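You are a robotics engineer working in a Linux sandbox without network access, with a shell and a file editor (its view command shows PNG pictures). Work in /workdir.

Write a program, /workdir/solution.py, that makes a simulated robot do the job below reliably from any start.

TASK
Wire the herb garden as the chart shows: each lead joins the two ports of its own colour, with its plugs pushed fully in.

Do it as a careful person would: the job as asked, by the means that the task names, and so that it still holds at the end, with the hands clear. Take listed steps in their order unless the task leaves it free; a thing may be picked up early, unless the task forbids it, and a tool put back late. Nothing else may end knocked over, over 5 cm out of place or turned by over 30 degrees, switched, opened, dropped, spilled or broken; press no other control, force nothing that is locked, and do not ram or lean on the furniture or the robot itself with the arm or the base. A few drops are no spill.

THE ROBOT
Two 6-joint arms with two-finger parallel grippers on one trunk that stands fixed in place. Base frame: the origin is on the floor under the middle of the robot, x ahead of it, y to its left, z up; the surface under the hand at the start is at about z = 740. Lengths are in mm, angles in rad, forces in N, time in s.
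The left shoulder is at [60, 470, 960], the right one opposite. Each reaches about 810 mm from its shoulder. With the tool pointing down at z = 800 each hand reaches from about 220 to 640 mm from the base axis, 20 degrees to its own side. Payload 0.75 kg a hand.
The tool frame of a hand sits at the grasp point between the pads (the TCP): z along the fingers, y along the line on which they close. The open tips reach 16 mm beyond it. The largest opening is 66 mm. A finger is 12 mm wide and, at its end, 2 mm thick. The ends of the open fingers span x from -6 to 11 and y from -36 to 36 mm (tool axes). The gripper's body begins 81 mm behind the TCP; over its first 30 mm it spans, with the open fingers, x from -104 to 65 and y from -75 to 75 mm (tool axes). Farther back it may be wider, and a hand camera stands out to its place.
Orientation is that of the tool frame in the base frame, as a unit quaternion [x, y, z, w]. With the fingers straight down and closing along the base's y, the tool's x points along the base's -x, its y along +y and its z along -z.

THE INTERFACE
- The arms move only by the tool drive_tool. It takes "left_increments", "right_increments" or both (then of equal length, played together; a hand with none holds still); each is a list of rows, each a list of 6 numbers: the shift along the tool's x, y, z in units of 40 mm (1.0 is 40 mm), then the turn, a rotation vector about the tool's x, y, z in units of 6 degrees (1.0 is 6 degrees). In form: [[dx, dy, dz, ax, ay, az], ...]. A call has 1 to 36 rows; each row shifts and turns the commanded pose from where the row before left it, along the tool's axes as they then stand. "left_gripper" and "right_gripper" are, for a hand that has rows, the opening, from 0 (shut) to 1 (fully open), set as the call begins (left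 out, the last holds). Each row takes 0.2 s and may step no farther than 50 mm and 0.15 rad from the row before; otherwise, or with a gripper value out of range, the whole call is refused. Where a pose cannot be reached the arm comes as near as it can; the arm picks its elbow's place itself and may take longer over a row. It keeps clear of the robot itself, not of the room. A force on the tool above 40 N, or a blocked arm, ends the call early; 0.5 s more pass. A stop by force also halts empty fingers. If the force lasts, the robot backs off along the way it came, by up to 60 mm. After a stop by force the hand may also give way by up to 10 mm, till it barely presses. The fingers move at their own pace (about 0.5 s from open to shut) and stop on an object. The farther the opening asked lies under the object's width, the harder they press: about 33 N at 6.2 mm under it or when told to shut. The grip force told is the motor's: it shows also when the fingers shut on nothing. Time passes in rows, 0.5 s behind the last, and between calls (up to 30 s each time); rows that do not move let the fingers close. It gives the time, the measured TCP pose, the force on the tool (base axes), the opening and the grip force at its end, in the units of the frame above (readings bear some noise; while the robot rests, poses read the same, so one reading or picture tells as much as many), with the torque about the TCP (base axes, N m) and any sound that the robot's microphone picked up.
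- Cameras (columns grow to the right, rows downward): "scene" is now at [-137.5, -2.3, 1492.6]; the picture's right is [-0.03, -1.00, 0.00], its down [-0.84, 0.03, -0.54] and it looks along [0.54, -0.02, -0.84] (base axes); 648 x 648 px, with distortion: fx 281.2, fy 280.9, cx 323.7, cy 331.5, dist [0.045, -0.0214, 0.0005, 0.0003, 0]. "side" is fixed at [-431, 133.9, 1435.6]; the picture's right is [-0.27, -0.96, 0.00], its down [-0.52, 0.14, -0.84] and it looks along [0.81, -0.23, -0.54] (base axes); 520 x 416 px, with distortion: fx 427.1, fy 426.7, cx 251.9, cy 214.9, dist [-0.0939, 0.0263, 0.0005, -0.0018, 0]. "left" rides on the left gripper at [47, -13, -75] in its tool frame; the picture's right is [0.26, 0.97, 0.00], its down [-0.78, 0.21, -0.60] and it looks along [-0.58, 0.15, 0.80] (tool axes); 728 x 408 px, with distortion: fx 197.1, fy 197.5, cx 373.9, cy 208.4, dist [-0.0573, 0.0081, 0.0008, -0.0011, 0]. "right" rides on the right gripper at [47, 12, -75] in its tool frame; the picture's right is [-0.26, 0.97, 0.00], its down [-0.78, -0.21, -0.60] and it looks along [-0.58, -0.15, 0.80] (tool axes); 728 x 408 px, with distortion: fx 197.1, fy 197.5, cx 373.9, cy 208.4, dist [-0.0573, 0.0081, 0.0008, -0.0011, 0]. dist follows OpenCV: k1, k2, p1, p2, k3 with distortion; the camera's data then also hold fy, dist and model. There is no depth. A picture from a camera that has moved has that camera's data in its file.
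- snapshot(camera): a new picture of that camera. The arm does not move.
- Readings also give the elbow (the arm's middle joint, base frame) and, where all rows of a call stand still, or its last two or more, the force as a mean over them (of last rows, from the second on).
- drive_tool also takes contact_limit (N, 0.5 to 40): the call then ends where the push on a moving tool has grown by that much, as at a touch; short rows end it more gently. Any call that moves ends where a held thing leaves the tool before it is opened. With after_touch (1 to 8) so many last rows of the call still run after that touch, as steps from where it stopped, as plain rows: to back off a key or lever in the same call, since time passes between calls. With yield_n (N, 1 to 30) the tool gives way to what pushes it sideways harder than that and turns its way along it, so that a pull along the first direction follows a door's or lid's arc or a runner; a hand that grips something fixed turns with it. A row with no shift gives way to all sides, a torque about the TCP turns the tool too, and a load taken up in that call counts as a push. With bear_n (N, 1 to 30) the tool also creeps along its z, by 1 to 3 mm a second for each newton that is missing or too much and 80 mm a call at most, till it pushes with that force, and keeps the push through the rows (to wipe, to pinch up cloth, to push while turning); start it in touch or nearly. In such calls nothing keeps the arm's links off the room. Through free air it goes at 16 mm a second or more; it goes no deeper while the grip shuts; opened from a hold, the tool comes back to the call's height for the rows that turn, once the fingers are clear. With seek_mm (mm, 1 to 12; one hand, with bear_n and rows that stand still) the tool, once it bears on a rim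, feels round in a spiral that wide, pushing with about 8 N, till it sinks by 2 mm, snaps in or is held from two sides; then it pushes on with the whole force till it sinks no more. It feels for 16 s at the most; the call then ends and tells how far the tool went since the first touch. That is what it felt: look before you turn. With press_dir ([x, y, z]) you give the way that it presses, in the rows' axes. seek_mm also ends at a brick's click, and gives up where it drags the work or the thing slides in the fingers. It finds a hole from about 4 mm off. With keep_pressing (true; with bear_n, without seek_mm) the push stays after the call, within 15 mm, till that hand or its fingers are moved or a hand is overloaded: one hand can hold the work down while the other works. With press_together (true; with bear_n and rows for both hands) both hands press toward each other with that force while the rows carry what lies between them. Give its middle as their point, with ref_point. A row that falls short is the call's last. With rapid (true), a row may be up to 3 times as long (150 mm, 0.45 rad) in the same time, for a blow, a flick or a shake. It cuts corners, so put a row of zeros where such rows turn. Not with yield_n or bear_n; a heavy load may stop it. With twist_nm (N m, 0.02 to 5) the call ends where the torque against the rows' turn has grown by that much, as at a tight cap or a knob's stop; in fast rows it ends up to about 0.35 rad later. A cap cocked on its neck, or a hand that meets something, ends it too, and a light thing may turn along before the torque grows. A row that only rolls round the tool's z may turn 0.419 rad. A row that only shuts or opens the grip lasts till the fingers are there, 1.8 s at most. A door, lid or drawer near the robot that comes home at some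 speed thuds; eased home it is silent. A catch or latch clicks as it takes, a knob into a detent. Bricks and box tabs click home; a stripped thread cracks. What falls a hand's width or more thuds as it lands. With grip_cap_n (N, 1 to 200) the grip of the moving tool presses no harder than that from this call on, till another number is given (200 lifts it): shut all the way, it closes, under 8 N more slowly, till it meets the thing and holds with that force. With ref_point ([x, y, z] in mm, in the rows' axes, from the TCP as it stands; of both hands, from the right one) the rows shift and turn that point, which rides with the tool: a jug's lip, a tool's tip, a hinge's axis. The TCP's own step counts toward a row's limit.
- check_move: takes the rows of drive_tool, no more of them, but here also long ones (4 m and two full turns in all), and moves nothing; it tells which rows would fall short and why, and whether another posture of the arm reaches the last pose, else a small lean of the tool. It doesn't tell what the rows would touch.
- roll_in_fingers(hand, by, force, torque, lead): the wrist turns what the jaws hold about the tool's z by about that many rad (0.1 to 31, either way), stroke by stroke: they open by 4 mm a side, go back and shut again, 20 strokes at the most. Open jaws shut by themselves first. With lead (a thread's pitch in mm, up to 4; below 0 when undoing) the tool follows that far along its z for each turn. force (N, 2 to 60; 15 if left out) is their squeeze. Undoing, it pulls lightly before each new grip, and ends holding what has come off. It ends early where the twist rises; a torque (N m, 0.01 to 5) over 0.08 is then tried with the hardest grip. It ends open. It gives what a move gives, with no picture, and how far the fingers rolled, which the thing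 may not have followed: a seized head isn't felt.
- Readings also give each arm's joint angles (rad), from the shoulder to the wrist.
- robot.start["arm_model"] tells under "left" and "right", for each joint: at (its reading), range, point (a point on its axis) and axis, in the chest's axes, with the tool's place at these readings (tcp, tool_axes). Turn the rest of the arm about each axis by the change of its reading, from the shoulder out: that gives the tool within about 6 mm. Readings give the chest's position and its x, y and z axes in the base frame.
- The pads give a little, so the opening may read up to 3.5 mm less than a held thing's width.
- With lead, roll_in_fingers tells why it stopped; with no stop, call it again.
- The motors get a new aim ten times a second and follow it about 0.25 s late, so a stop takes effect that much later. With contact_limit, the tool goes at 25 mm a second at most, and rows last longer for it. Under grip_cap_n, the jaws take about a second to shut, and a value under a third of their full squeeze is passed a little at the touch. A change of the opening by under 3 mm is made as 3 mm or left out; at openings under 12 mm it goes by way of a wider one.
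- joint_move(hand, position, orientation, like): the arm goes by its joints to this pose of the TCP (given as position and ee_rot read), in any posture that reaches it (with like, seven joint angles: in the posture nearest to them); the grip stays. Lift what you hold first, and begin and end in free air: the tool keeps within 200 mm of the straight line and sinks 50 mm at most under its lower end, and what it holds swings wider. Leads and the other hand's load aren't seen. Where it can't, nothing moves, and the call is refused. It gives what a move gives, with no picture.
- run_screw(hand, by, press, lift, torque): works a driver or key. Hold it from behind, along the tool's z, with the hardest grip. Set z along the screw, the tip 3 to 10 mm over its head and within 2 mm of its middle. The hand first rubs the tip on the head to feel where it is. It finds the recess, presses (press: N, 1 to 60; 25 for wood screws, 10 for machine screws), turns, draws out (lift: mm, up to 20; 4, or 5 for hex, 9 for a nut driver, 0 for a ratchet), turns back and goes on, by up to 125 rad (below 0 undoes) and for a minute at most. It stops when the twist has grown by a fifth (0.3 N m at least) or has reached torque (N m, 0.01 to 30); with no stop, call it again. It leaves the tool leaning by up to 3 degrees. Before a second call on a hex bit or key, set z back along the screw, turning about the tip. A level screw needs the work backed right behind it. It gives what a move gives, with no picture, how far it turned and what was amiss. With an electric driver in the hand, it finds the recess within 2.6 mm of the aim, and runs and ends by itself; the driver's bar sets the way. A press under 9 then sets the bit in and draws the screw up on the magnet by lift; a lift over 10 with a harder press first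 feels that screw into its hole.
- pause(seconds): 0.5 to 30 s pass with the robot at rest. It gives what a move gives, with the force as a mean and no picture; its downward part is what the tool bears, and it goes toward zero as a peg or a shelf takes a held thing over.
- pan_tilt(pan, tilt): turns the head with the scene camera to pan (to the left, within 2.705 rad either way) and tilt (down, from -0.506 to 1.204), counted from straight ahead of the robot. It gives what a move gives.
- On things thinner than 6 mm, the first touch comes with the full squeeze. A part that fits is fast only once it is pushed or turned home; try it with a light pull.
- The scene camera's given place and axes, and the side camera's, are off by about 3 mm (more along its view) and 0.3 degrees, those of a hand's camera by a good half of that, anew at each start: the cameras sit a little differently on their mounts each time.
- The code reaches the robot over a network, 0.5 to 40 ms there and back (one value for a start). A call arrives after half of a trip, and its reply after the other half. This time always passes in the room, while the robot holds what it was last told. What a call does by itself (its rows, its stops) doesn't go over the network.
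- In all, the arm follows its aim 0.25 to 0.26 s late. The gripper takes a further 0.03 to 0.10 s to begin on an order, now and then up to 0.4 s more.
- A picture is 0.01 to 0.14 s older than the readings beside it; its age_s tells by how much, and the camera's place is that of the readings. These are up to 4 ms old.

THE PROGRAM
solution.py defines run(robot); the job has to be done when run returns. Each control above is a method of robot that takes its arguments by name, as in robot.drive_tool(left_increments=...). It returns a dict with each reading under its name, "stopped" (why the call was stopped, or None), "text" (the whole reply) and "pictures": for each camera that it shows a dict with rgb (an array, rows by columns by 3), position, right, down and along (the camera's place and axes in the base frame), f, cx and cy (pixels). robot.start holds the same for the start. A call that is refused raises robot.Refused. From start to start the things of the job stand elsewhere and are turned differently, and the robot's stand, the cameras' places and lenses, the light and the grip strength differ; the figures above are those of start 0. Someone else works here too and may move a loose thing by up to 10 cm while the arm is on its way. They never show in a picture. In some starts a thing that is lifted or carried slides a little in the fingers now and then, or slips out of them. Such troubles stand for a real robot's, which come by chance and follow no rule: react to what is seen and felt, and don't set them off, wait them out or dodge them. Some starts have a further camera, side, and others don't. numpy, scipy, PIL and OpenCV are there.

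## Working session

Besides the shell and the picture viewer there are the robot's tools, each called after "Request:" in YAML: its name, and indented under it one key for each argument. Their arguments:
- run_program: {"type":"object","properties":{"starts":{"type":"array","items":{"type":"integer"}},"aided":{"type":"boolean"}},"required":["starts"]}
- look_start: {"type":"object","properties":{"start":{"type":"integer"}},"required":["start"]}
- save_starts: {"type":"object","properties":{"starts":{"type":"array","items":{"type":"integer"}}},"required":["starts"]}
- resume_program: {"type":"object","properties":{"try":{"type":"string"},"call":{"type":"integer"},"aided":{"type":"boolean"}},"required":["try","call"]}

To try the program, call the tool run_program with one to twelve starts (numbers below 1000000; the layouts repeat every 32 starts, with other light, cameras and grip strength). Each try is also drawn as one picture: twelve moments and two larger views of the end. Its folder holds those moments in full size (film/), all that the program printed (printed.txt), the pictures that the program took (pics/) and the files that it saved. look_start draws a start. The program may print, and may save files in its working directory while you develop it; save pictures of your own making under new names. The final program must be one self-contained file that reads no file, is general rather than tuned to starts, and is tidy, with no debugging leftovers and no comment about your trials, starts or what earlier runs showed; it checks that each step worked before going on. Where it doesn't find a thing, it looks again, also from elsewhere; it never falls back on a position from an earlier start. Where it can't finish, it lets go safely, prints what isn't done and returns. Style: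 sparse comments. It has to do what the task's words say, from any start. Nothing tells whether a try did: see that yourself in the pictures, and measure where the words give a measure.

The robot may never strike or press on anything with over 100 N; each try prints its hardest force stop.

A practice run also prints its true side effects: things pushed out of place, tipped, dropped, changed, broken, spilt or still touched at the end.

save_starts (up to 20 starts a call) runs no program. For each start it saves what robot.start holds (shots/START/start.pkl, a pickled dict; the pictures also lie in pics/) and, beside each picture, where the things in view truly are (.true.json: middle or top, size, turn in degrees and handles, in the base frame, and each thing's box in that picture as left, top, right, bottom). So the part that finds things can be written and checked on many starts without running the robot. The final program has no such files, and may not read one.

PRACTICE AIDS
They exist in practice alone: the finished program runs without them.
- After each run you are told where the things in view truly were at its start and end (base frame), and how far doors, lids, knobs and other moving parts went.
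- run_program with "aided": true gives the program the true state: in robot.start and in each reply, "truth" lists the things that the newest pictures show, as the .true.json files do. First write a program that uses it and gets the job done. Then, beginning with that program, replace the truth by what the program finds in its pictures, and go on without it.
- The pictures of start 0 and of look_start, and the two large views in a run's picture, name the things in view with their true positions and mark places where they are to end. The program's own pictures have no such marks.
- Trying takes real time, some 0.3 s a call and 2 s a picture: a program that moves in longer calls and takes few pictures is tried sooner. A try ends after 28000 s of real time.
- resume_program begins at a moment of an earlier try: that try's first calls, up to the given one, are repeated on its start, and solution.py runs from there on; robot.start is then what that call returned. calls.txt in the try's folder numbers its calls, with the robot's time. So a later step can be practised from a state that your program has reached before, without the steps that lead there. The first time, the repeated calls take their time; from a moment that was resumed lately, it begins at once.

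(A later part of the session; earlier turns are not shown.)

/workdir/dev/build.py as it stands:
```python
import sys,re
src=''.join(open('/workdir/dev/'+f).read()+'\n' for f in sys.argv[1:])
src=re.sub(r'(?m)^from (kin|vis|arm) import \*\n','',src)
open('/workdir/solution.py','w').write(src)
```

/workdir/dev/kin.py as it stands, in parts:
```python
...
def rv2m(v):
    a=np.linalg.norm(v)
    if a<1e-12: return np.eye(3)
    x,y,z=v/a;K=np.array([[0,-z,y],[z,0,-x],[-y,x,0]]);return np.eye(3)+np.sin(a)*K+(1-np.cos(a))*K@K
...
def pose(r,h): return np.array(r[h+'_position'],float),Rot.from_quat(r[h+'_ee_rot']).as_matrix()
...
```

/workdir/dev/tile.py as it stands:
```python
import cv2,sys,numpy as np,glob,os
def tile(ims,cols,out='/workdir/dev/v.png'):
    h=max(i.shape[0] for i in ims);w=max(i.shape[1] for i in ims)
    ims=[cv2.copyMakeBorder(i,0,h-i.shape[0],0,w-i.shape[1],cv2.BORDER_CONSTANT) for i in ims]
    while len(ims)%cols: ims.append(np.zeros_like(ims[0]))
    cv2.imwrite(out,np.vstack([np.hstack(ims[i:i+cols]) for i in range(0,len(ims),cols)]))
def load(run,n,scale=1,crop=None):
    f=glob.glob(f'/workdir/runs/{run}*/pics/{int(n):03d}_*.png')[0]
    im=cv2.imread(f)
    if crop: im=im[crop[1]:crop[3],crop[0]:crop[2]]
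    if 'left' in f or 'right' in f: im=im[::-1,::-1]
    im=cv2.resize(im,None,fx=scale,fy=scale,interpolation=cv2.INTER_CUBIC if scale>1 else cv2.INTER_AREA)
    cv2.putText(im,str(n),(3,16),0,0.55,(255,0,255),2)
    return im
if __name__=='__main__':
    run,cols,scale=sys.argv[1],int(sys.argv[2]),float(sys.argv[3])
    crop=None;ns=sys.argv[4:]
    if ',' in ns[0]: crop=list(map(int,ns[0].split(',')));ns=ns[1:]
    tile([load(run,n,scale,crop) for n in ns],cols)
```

```bash
cd /workdir/dev; cat > e4.py <<'E'
def run(robot):
    np.set_printoptions(precision=1,suppress=True)
    r=robot.start;p,R=pose(r,'right')
    r=robot.drive_tool(right_increments=[[0]*6]*2)
    cur=[np.zeros(3),np.zeros(3)]
    def truth():
        T=[t for t in robot.snapshot(camera='right').get('truth',[]) if t['name']=='red plug' and t['centre'][1]<0]
        return [(t['centre'],t['yaw'],t['tilt']) for t in T]
    st={'R':R}
    def mv(d,w=(0,0,0),n=2):
        d=np.array(d,float);w=np.radians(np.array(w,float));R=st['R']
        arm=np.array([28.,0,-12]);d=d-np.cross(w,arm)
        row=list(R.T@d/40/n)+list(np.degrees(R.T@w)/6/n);st['R']=rv2m(w)@R
        r=robot.drive_tool(right_increments=[row]*n)
        if r['stopped']: print('STOP')
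        return np.array(r['right_force']),r
    base=np.array([-8,-10,4.]);F=np.array(r['right_force'])
    for i in range(9):
        e=F-base;F,r=mv([2 if e[0]>-21 else 0,e[1]/2.5,e[2]/2.5]);print(i,r['right_position'],F,r['right_wrist_torque'],truth() if i%3==2 else '')
    for d in[(0,-2),(0,4),(0,-2),(-2,0),(4,0),(-2,0)]:
        F,r=mv([0,*d]);print(d,r['right_position'],F,r['right_wrist_torque'],truth())
    for w in[(0,0,3),(0,0,3),(0,0,-9),(0,0,-3),(0,0,6),(0,3,0),(0,3,0),(0,-9,0),(0,-3,0),(0,6,0)]:
        F,r=mv([0,0,0],w,4);print(w,r['right_position'],F,r['right_wrist_torque'],truth())
        e=F-base;F,r=mv([np.clip((e[0]+21)/3,-2,3),e[1]/2.5,e[2]/2.5]);print('   ',r['right_position'],F)
E
python3 build.py kin.py e4.py
```

```text
(no output)
```

Request:
resume_program:
  try: "008_start0"
  call: 100
  aided: true

```text
start 0: the program ran to its end; ended at 138 s after 55 calls; force stops 1, the hardest at 40 N; side effects: hg red lead b is still touched; picture: runs/011_start0/film.png
truly, at the start (base frame, mm): red lead middle [387.0, -70.0, 743.0]; red plug middle [376.0, 230.0, 747.0], turned 1.0 degrees; red plug middle [385.0, -369.0, 747.0], turned 175.0 degrees; yellow lead middle [341.0, -231.0, 745.0]; yellow plug middle [426.0, -44.0, 747.0], turned 142.0 degrees; yellow plug middle [332.0, -440.0, 747.0], turned 7.0 degrees; green lead middle [332.0, -101.0, 745.0]; green plug middle [339.0, 96.0, 747.0], turned 10.0 degrees; green plug middle [311.0, -297.0, 747.0], turned -178.0 degrees; blue lead middle [329.0, -175.0, 743.0]; blue plug middle [286.0, 108.0, 747.0], turned 8.0 degrees; blue plug middle [377.0, -458.0, 747.0], turned -172.0 degrees; orange lead middle [250.0, -66.0, 743.0]; orange plug middle [253.0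, 250.0, 747.0], turned 0.0 degrees; orange plug middle [245.0, -382.0, 747.0], turned 179.0 degrees
truly, at the end (base frame, mm): red lead middle [373.0, -9.0, 755.0]; red plug middle [367.0, 255.0, 747.0], turned -13.0 degrees; red plug middle [451.0, -108.0, 782.0], turned -87.0 degrees; yellow lead middle [344.0, -231.0, 745.0]; yellow plug middle [426.0, -40.0, 747.0], turned -45.0 degrees; yellow plug middle [330.0, -440.0, 747.0], turned -175.0 degrees; green lead middle [330.0, -100.0, 745.0]; green plug middle [342.0, 99.0, 747.0], turned -176.0 degrees; green plug middle [312.0, -298.0, 747.0], turned -1.0 degrees; blue lead middle [329.0, -175.0, 743.0]; blue plug middle [286.0, 108.0, 747.0], turned 8.0 degrees; blue plug middle [377.0, -459.0, 747.0], turned -172.0 degrees; orange lead middle [250.0, -66.0, 743.0]; orange plug middle [253.0, 250.0, 747.0], turned 0.0 degrees; orange plug middle [245.0, -382.0, 747.0], turned 179.0 degrees
1] [([440.0, -108.0, 782.0], -93.0, 90)]
6 [429.3, -108.7, 793.1] [-18.2  -9.4   4.4] [-0.01, -0.1, 0.07] 
7 [430.6, -108.9, 793.5] [-20.8 -14.    5.1] [-0.03, -0.05, 0.12] 
8 [431.0, -109.0, 793.5] [-20.4  -9.8   3.6] [-0.05, -0.04, 0.05] [([442.0, -108.0, 782.0], -91.0, 90)]
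(0, -2) [431.2, -109.0, 793.5] [-20.5  -9.1   6. ] [-0.32, 0.16, -0.15] [([443.0, -108.0, 782.0], -91.0, 90)]
(0, 4) [431.6, -109.0, 793.5] [-19.  -10.9   2.8] [0.12, -0.09, 0.15] [([443.0, -108.0, 782.0], -91.0, 90)]
(0, -2) [431.7, -109.0, 793.6] [-16.7  -8.2   3.5] [0.02, 0.08, 0.06] [([443.0, -108.0, 782.0], -91.0, 90)]
(-2, 0) [431.9, -108.9, 793.3] [-10.4   1.    4.6] [-0.27, 0.2, -0.29] [([444.0, -108.0, 782.0], -91.0, 90)]
(4, 0) [432.7, -108.9, 793.4] [-19.  -13.1   3.3] [0.24, -0.06, 0.21] [([444.0, -108.0, 782.0], -91.0, 90)]
(-2, 0) [432.8, -108.9, 793.4] [-12.8  -2.4   3.1] [-0.15, 0.09, -0.11] [([444.0, -108.0, 782.0], -91.0, 90)]
(0, 0, 3) [435.2, -109.5, 792.8] [-5.4  9.1  7.4] [-0.34, 0.27, -0.67] [([447.0, -108.0, 782.0], -94.0, 91)]
    [436.9, -109.5, 792.8] [-20.4 -13.4   7.1]
(0, 0, 3) [437.4, -109.4, 792.4] [-12.1   1.7  11.1] [-0.56, 0.31, -0.81] [([448.0, -108.0, 782.0], -93.0, 91)]
    [437.5, -109.3, 792.7] [-25.8 -20.8   6.9]
(0, 0, -9) [440.4, -108.0, 793.2] [-22.9 -22.    6.5] [0.16, 0.3, 0.52] [([451.0, -108.0, 782.0], -93.0, 90)]
    [440.5, -108.0, 793.2] [-14.2  -7.    7.8]
(0, 0, -3) [440.6, -108.0, 793.3] [-25.5 -22.3   4.9] [0.34, 0.27, 0.68] [([451.0, -108.0, 782.0], -93.0, 90)]
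    [440.6, -108.0, 793.2] [-12.1   0.5   6.4]
(0, 0, 6) [441.2, -108.4, 793.0] [-8.7  7.5  7.4] [-0.51, 0.13, -0.28] [([451.0, -108.0, 782.0], -94.0, 90)]
    [441.2, -108.3, 793.3] [-29.2 -23.3   4.3]
(0, 3, 0) [441.8, -108.3, 793.5] [-27.1 -22.8   1.8] [0.19, -0.34, 0.24] [([451.0, -108.0, 782.0], -87.0, 89)]
    [442.0, -108.3, 793.4] [-13.   -0.5   5.1]
(0, 3, 0) [442.2, -108.7, 793.6] [-24.3 -16.3  -2. ] [0.21, -0.32, 0.25] [([451.0, -108.0, 782.0], -85.0, 89)]
    [442.3, -108.7, 793.6] [-20.1  -7.2   1.8]
(0, -9, 0) [442.4, -108.5, 791.5] [-15.9   3.1  11.9] [-0.4, 0.61, -0.34] [([451.0, -108.0, 782.0], -96.0, 91)]
STOP
    [442.0, -108.6, 791.8] [0.8 1.4 2.5]
(0, -3, 0) [441.6, -108.7, 791.9] [1.6 5.4 5.9] [-0.32, 0.38, -0.21] [([451.0, -108.0, 782.0], -96.0, 91)]
    [441.7, -108.4, 792.1] [-17.6 -20.    6.4]
(0, 6, 0) [442.5, -108.1, 792.3] [-19.4 -22.3   4.3] [0.25, -0.39, 0.25] [([451.0, -108.0, 782.0], -86.0, 89)]
    [442.6, -108.1, 792.2] [-9.5 -5.   5.6]
```

```bash
cd /workdir; head -9 runs/011_start0/printed.txt; ls runs/011_start0/pics | grep png | tr '\n' ' '; python3 dev/tile.py 011 3 3 260,100,460,260 $(ls runs/011_start0/pics | grep right.png | cut -c1-3 | sed -n '2p;4p;11p;13p;16p;20p')
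```

```text
0 [422.9, -108.9, 792.8] [-12.3 -10.5   4.6] [-0.17, -0.03, 0.0] 
1 [425.1, -108.9, 793.0] [-12.6 -10.9   4.9] [0.03, -0.05, 0.13] 
2 [426.1, -109.2, 793.0] [-12.6  -9.6   4.1] [-0.19, -0.01, 0.04] [([438.0, -108.0, 782.0], -94.0, 91)]
3 [427.5, -108.6, 793.1] [-16.8 -13.5   4.9] [0.26, -0.12, 0.2] 
4 [428.0, -109.0, 793.2] [-15.7  -9.6   6. ] [-0.18, -0.02, 0.0] 
5 [429.0, -108.5, 793.1] [-20.  -14.3   6.5] [0.19, -0.11, 0.11] [([440.0, -108.0, 782.0], -93.0, 90)]
6 [429.3, -108.7, 793.1] [-18.2  -9.4   4.4] [-0.01, -0.1, 0.07] 
7 [430.6, -108.9, 793.5] [-20.8 -14.    5.1] [-0.03, -0.05, 0.12] 
8 [431.0, -109.0, 793.5] [-20.4  -9.8   3.6] [-0.05, -0.04, 0.05] [([442.0, -108.0, 782.0], -91.0, 90)]
124_right.png 129_right.png 133_right.png 136_right.png 138_right.png 140_right.png 142_right.png 144_right.png 146_right.png 149_right.png 152_right.png 155_right.png 159_right.png 162_right.png 165_right.png 169_right.png 172_right.png 175_right.png 179_right.png 
```

View /workdir/dev/v.png

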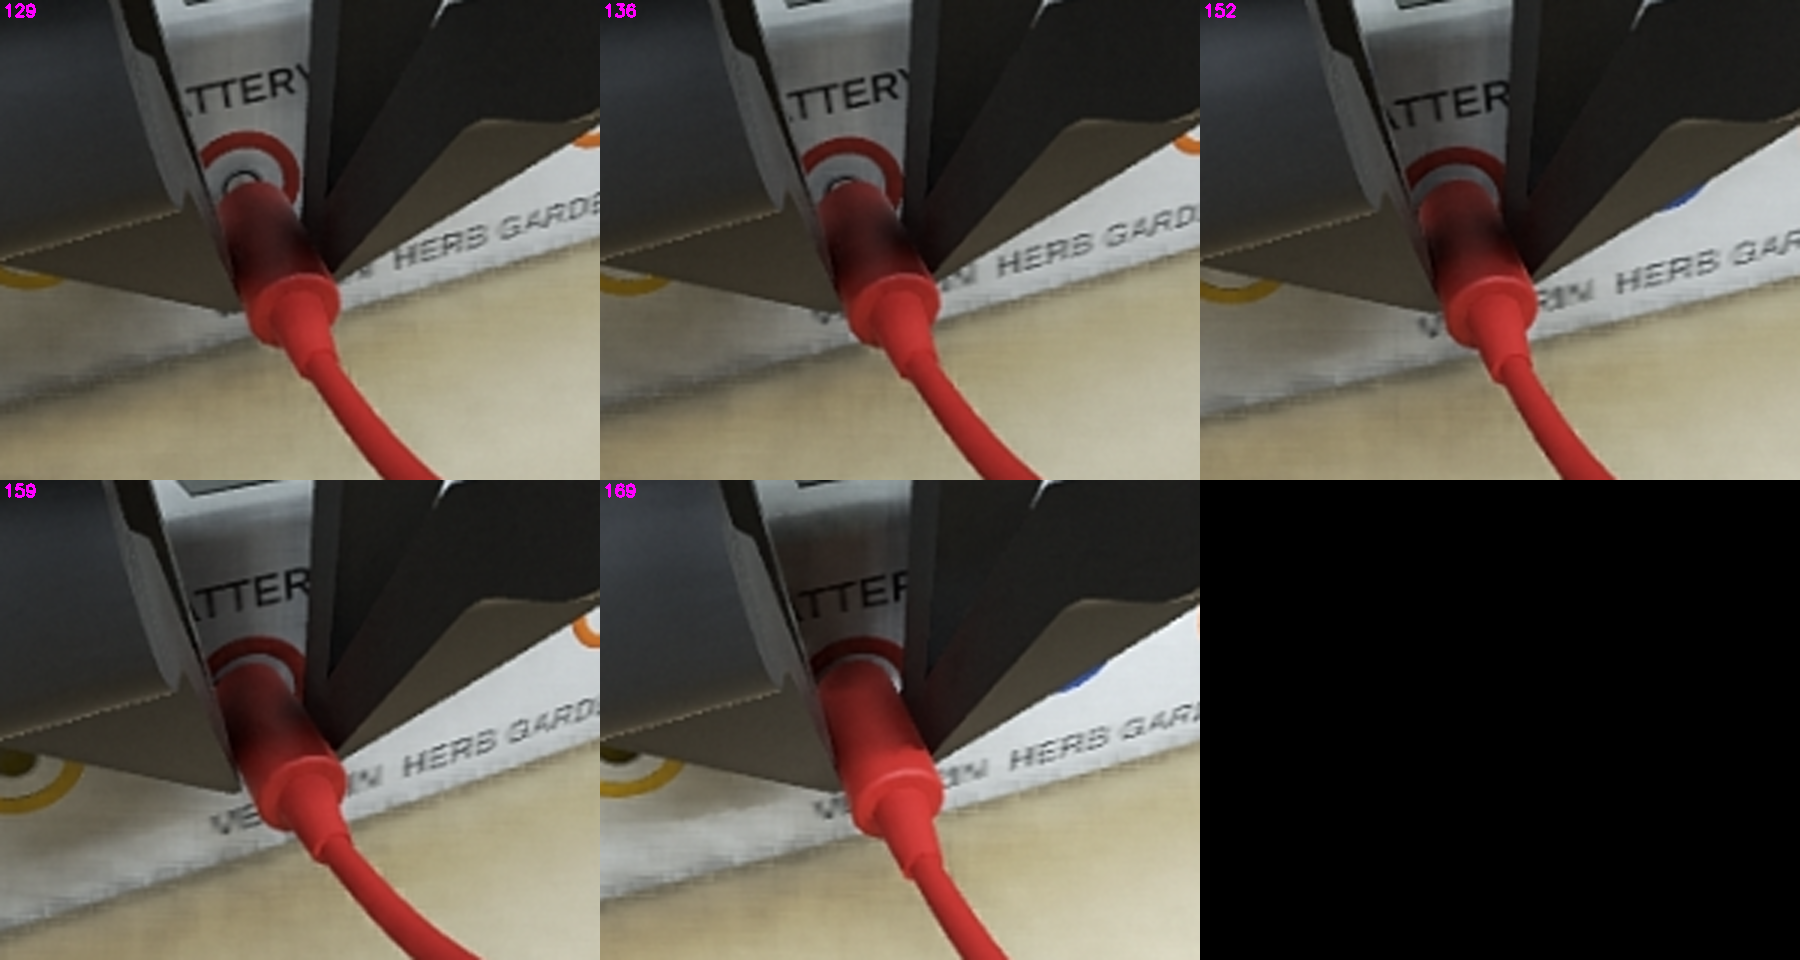

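```bash
mkdir -p /workdir/src; cd /workdir/src; cat > head.py <<'E'
"""Wires the herb garden: each lead goes between the two ports of its own colour.

Lengths are in mm. The devices stand in a row along y with their ports facing the robot.
"""
import copy
import itertools
from dataclasses import dataclass

import cv2
import numpy as np
from scipy import ndimage
from scipy.optimize import least_squares
from scipy.spatial.transform import Rotation

TABLE_Z = 740.0
PORT_Z = TABLE_Z + 42
RING_R = 10.4
BODY_R, BODY_HALF, PIN_LENGTH = 7.0, 14.0, 30.0
TIP = BODY_HALF + PIN_LENGTH
X, Y, Z = np.eye(3)
norm = np.linalg.norm


def unit(v):
    return v / norm(v, axis=-1, keepdims=True)


def turn(vector):
    return cv2.Rodrigues(np.asarray(vector, float))[0]


def turn_vector(R):
    return Rotation.from_matrix(R).as_rotvec()


def heading(yaw):
    return np.stack([np.cos(yaw), np.sin(yaw), 0 * yaw], -1)


def orient(yaw, tilt, roll=0.0):
    """Tool axes for a level plug pointing along yaw: the fingers lean by tilt toward
    its pin and are rolled round it."""
    return turn(Z * yaw) @ turn(X * roll) @ turn(Y * (np.pi - tilt))


def grid(xs, ys, zs):
    return np.stack(np.broadcast_arrays(xs, ys, zs), -1).astype(float)

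E
cat > arm.py <<'E'

# ---------------------------------------------------------------- arms

JOINT_LOW = np.array([-2.9, -1.7, 0.45, -2.9, 0.05, -2.9])
JOINT_HIGH = np.array([2.9, 1.19, 3.0, 2.9, 2.1, 2.9])
FRICTION = np.array([4, 18, 6, 4, 3, 3]) * 1e-3
DROOP = np.array([0, -8, 0, 0, -4, 0]) * 1e-3
FULL_OPENING = 66.0


class Arm:
    """One arm, with its kinematics and the pose that it was last told."""

    def __init__(self, robot, name):
        self.robot, self.name = robot, name
        model = robot.start['arm_model'][name]
        points = np.array(model['point'])
        upper, fore, hand = points[3] - points[1], points[5] - points[3], model['tcp'] - points[5]
        self.shoulder = robot.start['chest position'] + points[1]
        self.links = norm(upper), norm(fore), norm(hand)
        self.crank = model['at'][3] - np.arccos(unit(upper) @ unit(fore))
        self.read(robot.start)
        self.aim = self.p, self.R

    def fk(self, q):
        waist = turn(Z * q[0])
        fore = waist @ turn(Y * (q[1] + q[2]))
        R = fore @ turn(Z * q[3]) @ turn(Y * q[4]) @ turn(Z * q[5])
        upper = waist @ turn(Y * (q[1] + self.crank))
        return self.shoulder + np.c_[upper[:, 2], fore[:, 2], R[:, 2]] @ self.links, R

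    def ik(self, p, R):
        upper, fore, hand = self.links
        w = p - hand * R[:, 2] - self.shoulder
        bend = np.arccos(np.clip((w @ w - upper ** 2 - fore ** 2) / (2 * upper * fore), -1, 1))
        lean = (np.arctan2(np.hypot(w[0], w[1]), w[2])
                - np.arctan2(fore * np.sin(bend), upper + fore * np.cos(bend)))
        waist = np.arctan2(w[1], w[0])
        M = (turn(Z * waist) @ turn(Y * (lean + bend))).T @ R
        return np.array([waist, lean - self.crank, bend + self.crank, np.arctan2(M[1, 2], M[0, 2]),
                         np.arccos(np.clip(M[2, 2], -1, 1)), np.arctan2(M[2, 1], -M[2, 0])])

    def read(self, reply):
        self.p = np.array(reply[self.name + '_position'], float)
        self.R = Rotation.from_quat(reply[self.name + '_ee_rot']).as_matrix()
        self.q = self.ik(self.p, self.R)
        self.force = np.array(reply[self.name + '_force'], float)
        self.opening = reply[self.name + '_opening']
        self.reply = reply  #D

    def send(self, poses, still=0, opening=None, **options):
        """Commands these poses in turn. False if the move was cut short."""
        rows = []
        for p, R in poses:
            p0, R0 = self.aim
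            spin = turn_vector(R0.T @ R)
            n = int(max(norm(p - p0) / 45, norm(spin) / 0.14)) + 1
            for k in range(n):
                shift = (R0 @ turn(spin * k / n)).T @ (p - p0) / n
                rows.append([*(shift / 40), *(np.degrees(spin / n) / 6)])
            self.aim = p, R
        rows += [[0.0] * 6] * still
        if opening is not None:
            options[self.name + '_gripper'] = opening / FULL_OPENING
        for i in range(0, len(rows), 36):
            reply = self.robot.drive_tool(**{self.name + '_increments': rows[i:i + 36]}, **options)
            self.read(reply)
            if reply['stopped'] or 'out of reach' in reply['text']:
                note('   CUT', self.name, reply['stopped'], [l for l in reply['text'].split('\n') if 'reach' in l])  #D
                self.aim = self.p, self.R
                return False
        return True

    def follow(self, path, **options):
        """Follows joint positions, leading each joint by what its friction holds back."""
        lead, before, poses = self.ik(*self.aim) - self.q, self.q, []
        for q in path:
            lead = np.where(abs(q - before) > 4e-4, DROOP + np.sign(q - before) * FRICTION, lead)
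            poses.append(self.fk(q + lead))
            before = q
        return self.send(poses, **options)

    def line(self, p, R, step=20.0, **options):
        spin = turn_vector(R @ self.R.T)
        n = int(max(norm(p - self.p) / step, norm(spin) / 0.1)) + 1
        return self.follow([self.ik(self.p + t * (p - self.p), turn(spin * t) @ self.R)
                            for t in np.arange(1, n + 1) / n], **options)

    def relax(self, lift=0.0, **options):
        """Takes the load off whatever the hand presses on."""
        p, R = self.fk(self.q + DROOP)
        return self.send([(p + Z * lift, R)], **options)
E
cat > dbg.py <<'E'
import pickle as _pickle
np.set_printoptions(precision=1, suppress=True, linewidth=200)
_notes = None
def note(*a):
    global _notes
    if _notes is None: _notes = open('notes.txt', 'w')
    print(*[('%.2f' % x if isinstance(x, (float, np.floating)) else x) for x in a], file=_notes, flush=True)
class Rec:
    def __init__(s, robot):
        s.r = robot; s.start = robot.start; s.Refused = robot.Refused; s.f = open('log.pkl', 'wb'); s.n = 0; s.truth = robot.start.get('truth', []); s.dump('start', {}, robot.start)
    def dump(s, name, k, r):
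        r = dict(r)
        r['pictures'] = {c: {**p, 'rgb': cv2.imencode('.png', np.asarray(p['rgb']))[1]} for c, p in r.get('pictures', {}).items()}
        _pickle.dump((name, k, r), s.f); s.f.flush()
    def __getattr__(s, name):
        def f(**k):
            r = getattr(s.r, name)(**k); s.n += 1; s.dump(name, k, r)
            if name == 'snapshot': s.truth = r.get('truth', [])
            return r
        return f
E
cat > build.py <<'E'
import sys,re
final='--final' in sys.argv
files=[a for a in sys.argv[1:] if not a.startswith('--')]
if not final: files.insert(1,'dbg.py')
src=''.join(open('/workdir/src/'+f).read() for f in files)
if final: src=re.sub(r'(?m)^.*#D\n','',src)
open('/workdir/solution.py','w').write(src)
E
cat > x1.py <<'E'
def run(robot):
    robot=Rec(robot);A=Arm(robot,'right');A.send([],still=1)
    p0,R0=A.p-X*6,A.R;mouth=np.array([456.,p0[1],p0[2]-13])
    def truth():
        robot.snapshot(camera='right');return [(t['centre'],t['yaw'],t['tilt']) for t in robot.truth if t['name']=='red plug' and t['centre'][1]<0]
    def back(err):
        for i in range(4):
            A.relax();W=turn(np.radians([0,2*(-1)**i,3*(-1)**(i//2)]));A.send([(mouth+W@(A.p-mouth)-X*12,W@A.R)],still=1) if A.p[0]>p0[0]+10 else None
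        W=turn(np.radians([0,err[1],err[0]]));A.line(mouth+W@(p0-mouth),W@R0,3);A.relax(still=1);note('back',A.p,truth())
    def raw(rows,**k):
        r=robot.drive_tool(right_increments=rows,**k);A.read(r);A.aim=A.p,A.R
        note('  ',A.p,np.degrees(turn_vector(A.R@R0.T)),A.force,r['stopped'],[l[:150] for l in r['text'].split('\n') if not l.startswith(('left','right_','chest','head','time','stops so'))])
    def dither(amp,shift,F):
        c=[A.p.copy(),A.R.copy()];Fs=[];off=np.array([6.,0,0])
        for i in range(20):
            a=i*np.pi/2;u=np.array([0,np.sin(a),np.cos(a)]);W=turn(np.radians(amp)*u)
            ok=A.send([(mouth+W@(c[0]+off-mouth)+shift*np.cross(u,X),W@c[1])]);Fs.append(A.force)
            m=np.mean(Fs[-4:],0) if len(Fs)>3 else np.array([0.,0,0])
            off+=[np.clip((F+m[0])/8,-1,2),m[1]/12,m[2]/12]
            if not ok: c=[A.p.copy(),A.R.copy()];off=np.array([4.,0,0]);Fs=[]
            if i%2: note('  ',i,A.p,np.degrees(turn_vector(A.R@R0.T)),A.force,m,off)
            if A.p[0]>440 and i%2: break
    d=list(A.R.T@X)
    back((0,0));note('yield');raw([[0]*6]*15,bear_n=15,yield_n=2,press_dir=d);raw([[0]*6]*15,bear_n=20,yield_n=2,press_dir=d);note(truth());A.send([],still=1)
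    for amp,shift in((3,0),(0,3)):
        for err in((0,0),(-3,0)):
            back(err);note('dither',amp,shift,err);dither(amp,shift,16);note(truth())
    A.relax(still=1);A.send([],still=3,opening=26);note(truth())
E
python3 build.py head.py arm.py x1.py
```

```text
(no output)
```

Request:
resume_program:
  try: "008_start0"
  call: 100
  aided: true

```text
start 0: the program ran to its end; ended at 204 s after 133 calls; force stops 2, the hardest at 40 N; side effects: none; picture: runs/012_start0/film.png
truly, at the start (base frame, mm): red lead middle [387.0, -70.0, 743.0]; red plug middle [376.0, 230.0, 747.0], turned 1.0 degrees; red plug middle [385.0, -369.0, 747.0], turned 175.0 degrees; yellow lead middle [341.0, -231.0, 745.0]; yellow plug middle [426.0, -44.0, 747.0], turned 142.0 degrees; yellow plug middle [332.0, -440.0, 747.0], turned 7.0 degrees; green lead middle [332.0, -101.0, 745.0]; green plug middle [339.0, 96.0, 747.0], turned 10.0 degrees; green plug middle [311.0, -297.0, 747.0], turned -178.0 degrees; blue lead middle [329.0, -175.0, 743.0]; blue plug middle [286.0, 108.0, 747.0], turned 8.0 degrees; blue plug middle [377.0, -458.0, 747.0], turned -172.0 degrees; orange lead middle [250.0, -66.0, 743.0]; orange plug middle [253.0, 250.0, 747.0], turned 0.0 degrees; orange plug middle [245.0, -382.0, 747.0], turned 179.0 degrees
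truly, at the end (base frame, mm): red lead middle [373.0, -10.0, 755.0]; red plug middle [368.0, 255.0, 747.0], turned -13.0 degrees; red plug middle [451.0, -108.0, 782.0], turned -91.0 degrees; yellow lead middle [344.0, -231.0, 745.0]; yellow plug middle [426.0, -40.0, 747.0], turned -46.0 degrees; yellow plug middle [330.0, -440.0, 747.0], turned -175.0 degrees; green lead middle [330.0, -100.0, 745.0]; green plug middle [342.0, 99.0, 747.0], turned -176.0 degrees; green plug middle [312.0, -298.0, 747.0], turned -1.0 degrees; blue lead middle [329.0, -175.0, 743.0]; blue plug middle [286.0, 108.0, 747.0], turned 8.0 degrees; blue plug middle [377.0, -459.0, 747.0], turned -172.0 degrees; orange lead middle [250.0, -66.0, 743.0]; orange plug middle [253.0, 250.0, 747.0], turned 0.0 degrees; orange plug middle [245.0, -382.0, 747.0], turned 179.0 degrees
```

```bash
cd /workdir; cut -c1-260 runs/012_start0/notes.txt
```

```text
back [ 424.1 -109.   792.4] [([436.0, -108.0, 781.0], -98.0, 91)]
yield
   [ 438.9 -109.   792.8] [0.3 0.3 0.9] [-23.8 -13.6   4.2] None ["right joints allow a turn about the tool's z of: [1.745, -4.363]", 'heard: snap']
   [ 439.3 -108.9  793. ] [0.1 0.7 0.7] [-0.1 -0.1  3.8] stopped in row 4 (right hand): the force on the tool passed its limit at 40 N (the readings are from after the stop); the commanded pose is now the measured one ["right joints allow a turn about the tool
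[([451.0, -108.0, 782.0], -93.0, 90)]
back [ 432.4 -109.8  796.3] [([447.0, -108.0, 782.0], -85.0, 89)]
dither 3 0 (0, 0)
   1 [ 434.1 -109.2  796.2] [1.4 1.9 0.9] [-18.2 -16.3   3.6] [0. 0. 0.] [10.  0.  0.]
   3 [ 434.6 -108.4  794.5] [ 1.1 -3.6 -0.3] [-14.1  -0.9  13.4] [-14.2  -6.8   8. ] [12.2 -0.6  0.7]
   5 [ 435.9 -109.1  795.4] [1.5 1.9 1.1] [-16.5 -14.2   0.3] [-15.9  -8.1   7.6] [12.2 -2.   2. ]
   7 [ 435.9 -108.9  794. ] [ 1.5 -3.6  0.1] [-6.1  5.3  6.6] [-12.8  -5.7   4.6] [12.7 -3.   2.9]
   9 [ 436.9 -109.7  795.3] [1.8 2.1 1.3] [-13.6 -11.1  -3.9] [-10.1  -3.    2. ] [14.1 -3.6  3.3]
   11 [ 437.2 -109.1  794. ] [ 1.5 -3.2  0.3] [-7.   6.7  5.7] [-10.   -1.9   1.4] [15.7 -4.   3.6]
   13 [ 438.2 -109.6  795.3] [1.9 2.3 1. ] [-18.1 -11.9  -1.3] [-11.9  -1.9   2.5] [16.8 -4.3  3.9]
   15 [ 438.7 -109.1  794.4] [ 1.6 -3.6  0.2] [-7.9  4.6  5.5] [-12.6  -2.7   2.5] [17.7 -4.7  4.4]
   17 [ 439.9 -109.6  795.2] [1.8 2.3 1.5] [-17.5 -11.8  -4. ] [-12.   -3.3   1.3] [18.7 -5.2  4.6]
   19 [ 439.6 -109.2  794. ] [ 1.7 -3.1  0.3] [-7.9  7.5  5.5] [-11.8  -1.9   0.7] [19.7 -5.6  4.8]
[([451.0, -108.0, 782.0], -92.0, 91)]
back [ 436.6 -109.   796.5] [([450.0, -108.0, 782.0], -89.0, 89)]
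dither 3 0 (-3, 0)
   1 [ 438.  -108.5  796.2] [ 0.2  1.1 -1.3] [-20.3 -19.1   5. ] [0. 0. 0.] [10.  0.  0.]
   3 [ 438.2 -108.1  795. ] [-0.2 -3.9 -2.2] [-16.1  -3.1  15.1] [-16.1  -9.4   9.6] [12.  -0.8  0.8]
   5 [ 439.6 -108.6  795.3] [ 0.3  1.4 -1. ] [-18.1 -15.8   0.2] [-17.1  -9.4   9. ] [11.6 -2.4  2.4]
   7 [ 439.8 -108.5  794.7] [ 0.1 -4.1 -1.7] [-7.5  5.3  7.2] [-12.6  -5.1   5.3] [12.2 -3.5  3.4]
   9 [ 440.5 -108.8  795.9] [ 0.5  1.3 -0.5] [-14.  -11.7  -3.1] [-10.3  -3.5   2.5] [13.5 -4.1  3.9]
[([451.0, -108.0, 782.0], -89.0, 89)]
   CUT right stopped in row 8 (right hand): the force on the tool passed its limit at 40 N (the readings are from after the stop); the commanded pose is now the measured one []
back [ 434.6 -109.8  797. ] [([447.0, -108.0, 782.0], -88.0, 89)]
dither 0 3 (0, 0)
   1 [ 435.  -108.9  796.6] [ 1.1 -1.4  0.3] [-16.6 -12.    7.5] [0. 0. 0.] [10.  0.  0.]
   3 [ 435.9 -109.3  796.8] [ 1.1 -1.2  0.6] [-16.6 -13.3   2.4] [-14.8 -10.6   4.5] [12.2 -0.9  0.4]
   5 [ 437.4 -109.   796.6] [ 1.2 -1.2  0.2] [-10.9  -0.4   7.9] [-14.8  -8.1   5. ] [12.3 -2.5  1.2]
   7 [ 438.4 -109.5  796.1] [ 1.1 -1.3  1. ] [-9.2 -2.4  0.6] [-11.3  -3.6   4.1] [13.2 -3.3  1.9]
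   9 [ 438.5 -109.3  796.2] [ 1.1 -1.2  0.6] [-11.6  -3.6   4.5] [-10.2  -3.2   2. ] [14.7 -3.8  2.3]
   11 [ 438.6 -109.4  796.1] [ 1.2 -1.2  0.8] [-10.3  -1.3   0.2] [-10.9  -2.9   2.3] [16.  -4.3  2.7]
   13 [ 438.6 -109.4  796.3] [ 1.1 -1.   0.9] [-15.1  -3.6   5.2] [-12.7  -2.8   2.8] [16.9 -4.8  3.2]
   15 [ 438.6 -109.4  796.2] [ 1.2 -1.1  0.9] [-14.4  -4.9   0.6] [-14.2  -3.2   2.7] [17.5 -5.2  3.6]
   17 [ 438.7 -109.3  796.3] [ 1.2 -0.9  0.8] [-14.3  -1.4   6. ] [-14.6  -3.1   2.8] [17.8 -5.8  4.1]
   19 [ 438.7 -109.4  796.2] [ 1.3 -0.9  0.9] [-11.2  -0.6  -0.9] [-13.6  -1.8   2.5] [18.3 -6.2  4.5]
[([451.0, -108.0, 782.0], -90.0, 90)]
back [ 436.2 -109.5  797.8] [([450.0, -108.0, 782.0], -88.0, 89)]
dither 0 3 (-3, 0)
   1 [ 436.7 -108.8  797.6] [ 0.7 -1.1 -2.3] [-12.2  -7.6   7. ] [0. 0. 0.] [10.  0.  0.]
   3 [ 436.8 -108.7  797.6] [ 0.4 -1.  -1.8] [-18.6 -15.5   2.5] [-14.7 -10.4   4.5] [12.2 -0.9  0.4]
   5 [ 437.1 -108.5  797.4] [ 0.2 -0.7 -1.8] [-14.6  -5.1  11.3] [-17.2 -11.    6.4] [11.9 -2.8  1.3]
   7 [ 437.2 -108.7  796.9] [ 0.5 -1.  -1.4] [-9.6 -0.7  2.1] [-13.8  -5.1   6.8] [12.2 -3.9  2.5]
   9 [ 437.2 -108.6  797. ] [ 0.5 -0.8 -1.4] [-11.4  -1.6   4.2] [-11.1  -1.8   3.9] [13.3 -4.3  3.3]
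   11 [ 437.3 -108.7  797. ] [ 0.3 -1.  -1.2] [-11.4  -1.    0.7] [-11.8  -1.7   2.8] [14.4 -4.6  3.8]
   13 [ 437.3 -108.6  797.1] [ 0.3 -0.6 -1.3] [-12.1  -0.2   5.3] [-12.5  -1.9   2.4] [15.3 -4.9  4.1]
   15 [ 437.5 -108.6  797. ] [ 0.4 -0.6 -1.2] [-15.4  -6.2  -0.2] [-13.6  -3.2   2.1] [16.1 -5.3  4.5]
   17 [ 437.5 -108.6  797.1] [ 0.4 -0.5 -1.2] [-12.    0.5   5.6] [-13.8  -2.7   2.3] [16.6 -5.8  4.9]
   19 [ 437.6 -108.7  797. ] [ 0.4 -0.6 -1.2] [-10.9   2.4  -0.2] [-12.9  -0.4   2.7] [17.2 -6.1  5.3]
[([451.0, -108.0, 782.0], -91.0, 90)]
[([451.0, -108.0, 782.0], -91.0, 90)]
```

```bash
cd /workdir/src; cat > logs.py <<'E'
import pickle,glob,numpy as np,cv2
np.set_printoptions(precision=2,suppress=True,linewidth=200)
def load(run):
    f=open(glob.glob(f'/workdir/runs/{run}*/log.pkl')[0],'rb');L=[]
    while True:
        try: L.append(pickle.load(f))
        except EOFError: return L
def pic(r,c=None):
    P=r['pictures'];p=P[c or next(iter(P))]
    return {**p,'rgb':cv2.imdecode(p['rgb'],1)} if np.ndim(p['rgb'])<3 else p
E
python3 - <<'E'
from logs import *
L=load('012')
for i,(n,k,r) in enumerate(L):
    if 'heard' in r['text']: print(i,r['right_position'],[l for l in r['text'].split('\n') if 'heard' in l],r.get('heard'))
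for i,(n,k,r) in enumerate(L):
    if 'bear_n' in k: print(r['text'][-900:]);print([x for x in r.keys()]);print(L[i-1][2]['time'],r['time'])
E
grep -n -i "snap\|heard" /workdir/runs/01[01]_start0/calls.txt | grep -v snapshot | head; sed -n '1,3p;120,123p' /workdir/runs/012_start0/calls.txt | cut -c1-200
```

```text
9 [438.9, -109.0, 792.8] ['heard: snap'] snap
08.8
left_position: [353.2, 26.6, 1002.3]
left_ee_rot: [0.001, 1.0, 0.009, -0.003]
left_force: [-0.1, 0.7, -0.6]
left_mean force: [-0.03, 0.28, -0.04]
left_wrist_torque: [0.01, -0.02, 0.01]
left_opening: 65.9
left_gripper_force: 0.0
left_joint angles: [0.988, 0.703, 0.0, 0.695, -0.005, 1.761, 0.986]
left_elbow: [192.0, 270.1, 1150.1]
right_position: [438.9, -109.0, 792.8]
right_ee_rot: [-0.006, 0.971, 0.002, 0.238]
right_force: [-23.8, -13.6, 4.2]
right_mean force: [-21.29, -11.57, 6.43]
right_wrist_torque: [-0.19, 0.16, -0.02]
right_opening: 12.5
right_gripper_force: 32.2
right_joint angles: [0.897, 0.653, 0.0, 1.613, -0.627, 0.654, 1.346]
right_elbow: [203.0, -291.0, 1162.0]
right joints allow a turn about the tool's z of: [1.745, -4.363]
chest position: [-0.1, 0.1, 960.2]
chest axes: [[1.0, 0.0, 0.0003], [0.0, 1.0, 0.0], [-0.0003, 0.0, 1.0]]
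head pan, tilt: [-0.033, 1.002]
heard: snap
['stopped', 'text', 'time', 'left_position', 'left_ee_rot', 'left_force', 'left_mean force', 'left_wrist_torque', 'left_opening', 'left_gripper_force', 'left_joint angles', 'left_elbow', 'right_position', 'right_ee_rot', 'right_force', 'right_mean force', 'right_wrist_torque', 'right_opening', 'right_gripper_force', 'right_joint angles', 'right_elbow', "right joints allow a turn about the tool's z of", 'chest position', 'chest axes', 'head pan, tilt', 'heard', 'truth', 'pictures']
1 4.0 s drive_tool
2 5.6 s drive_tool
3 5.6 s snapshot
120 117.6 s drive_tool
121 119.5 s drive_tool
122 120.4 s drive_tool
123 120.4 s snapshotTraceback (most recent call last):
  File "<stdin>", line 6, in <module>
KeyError: 'time'
```

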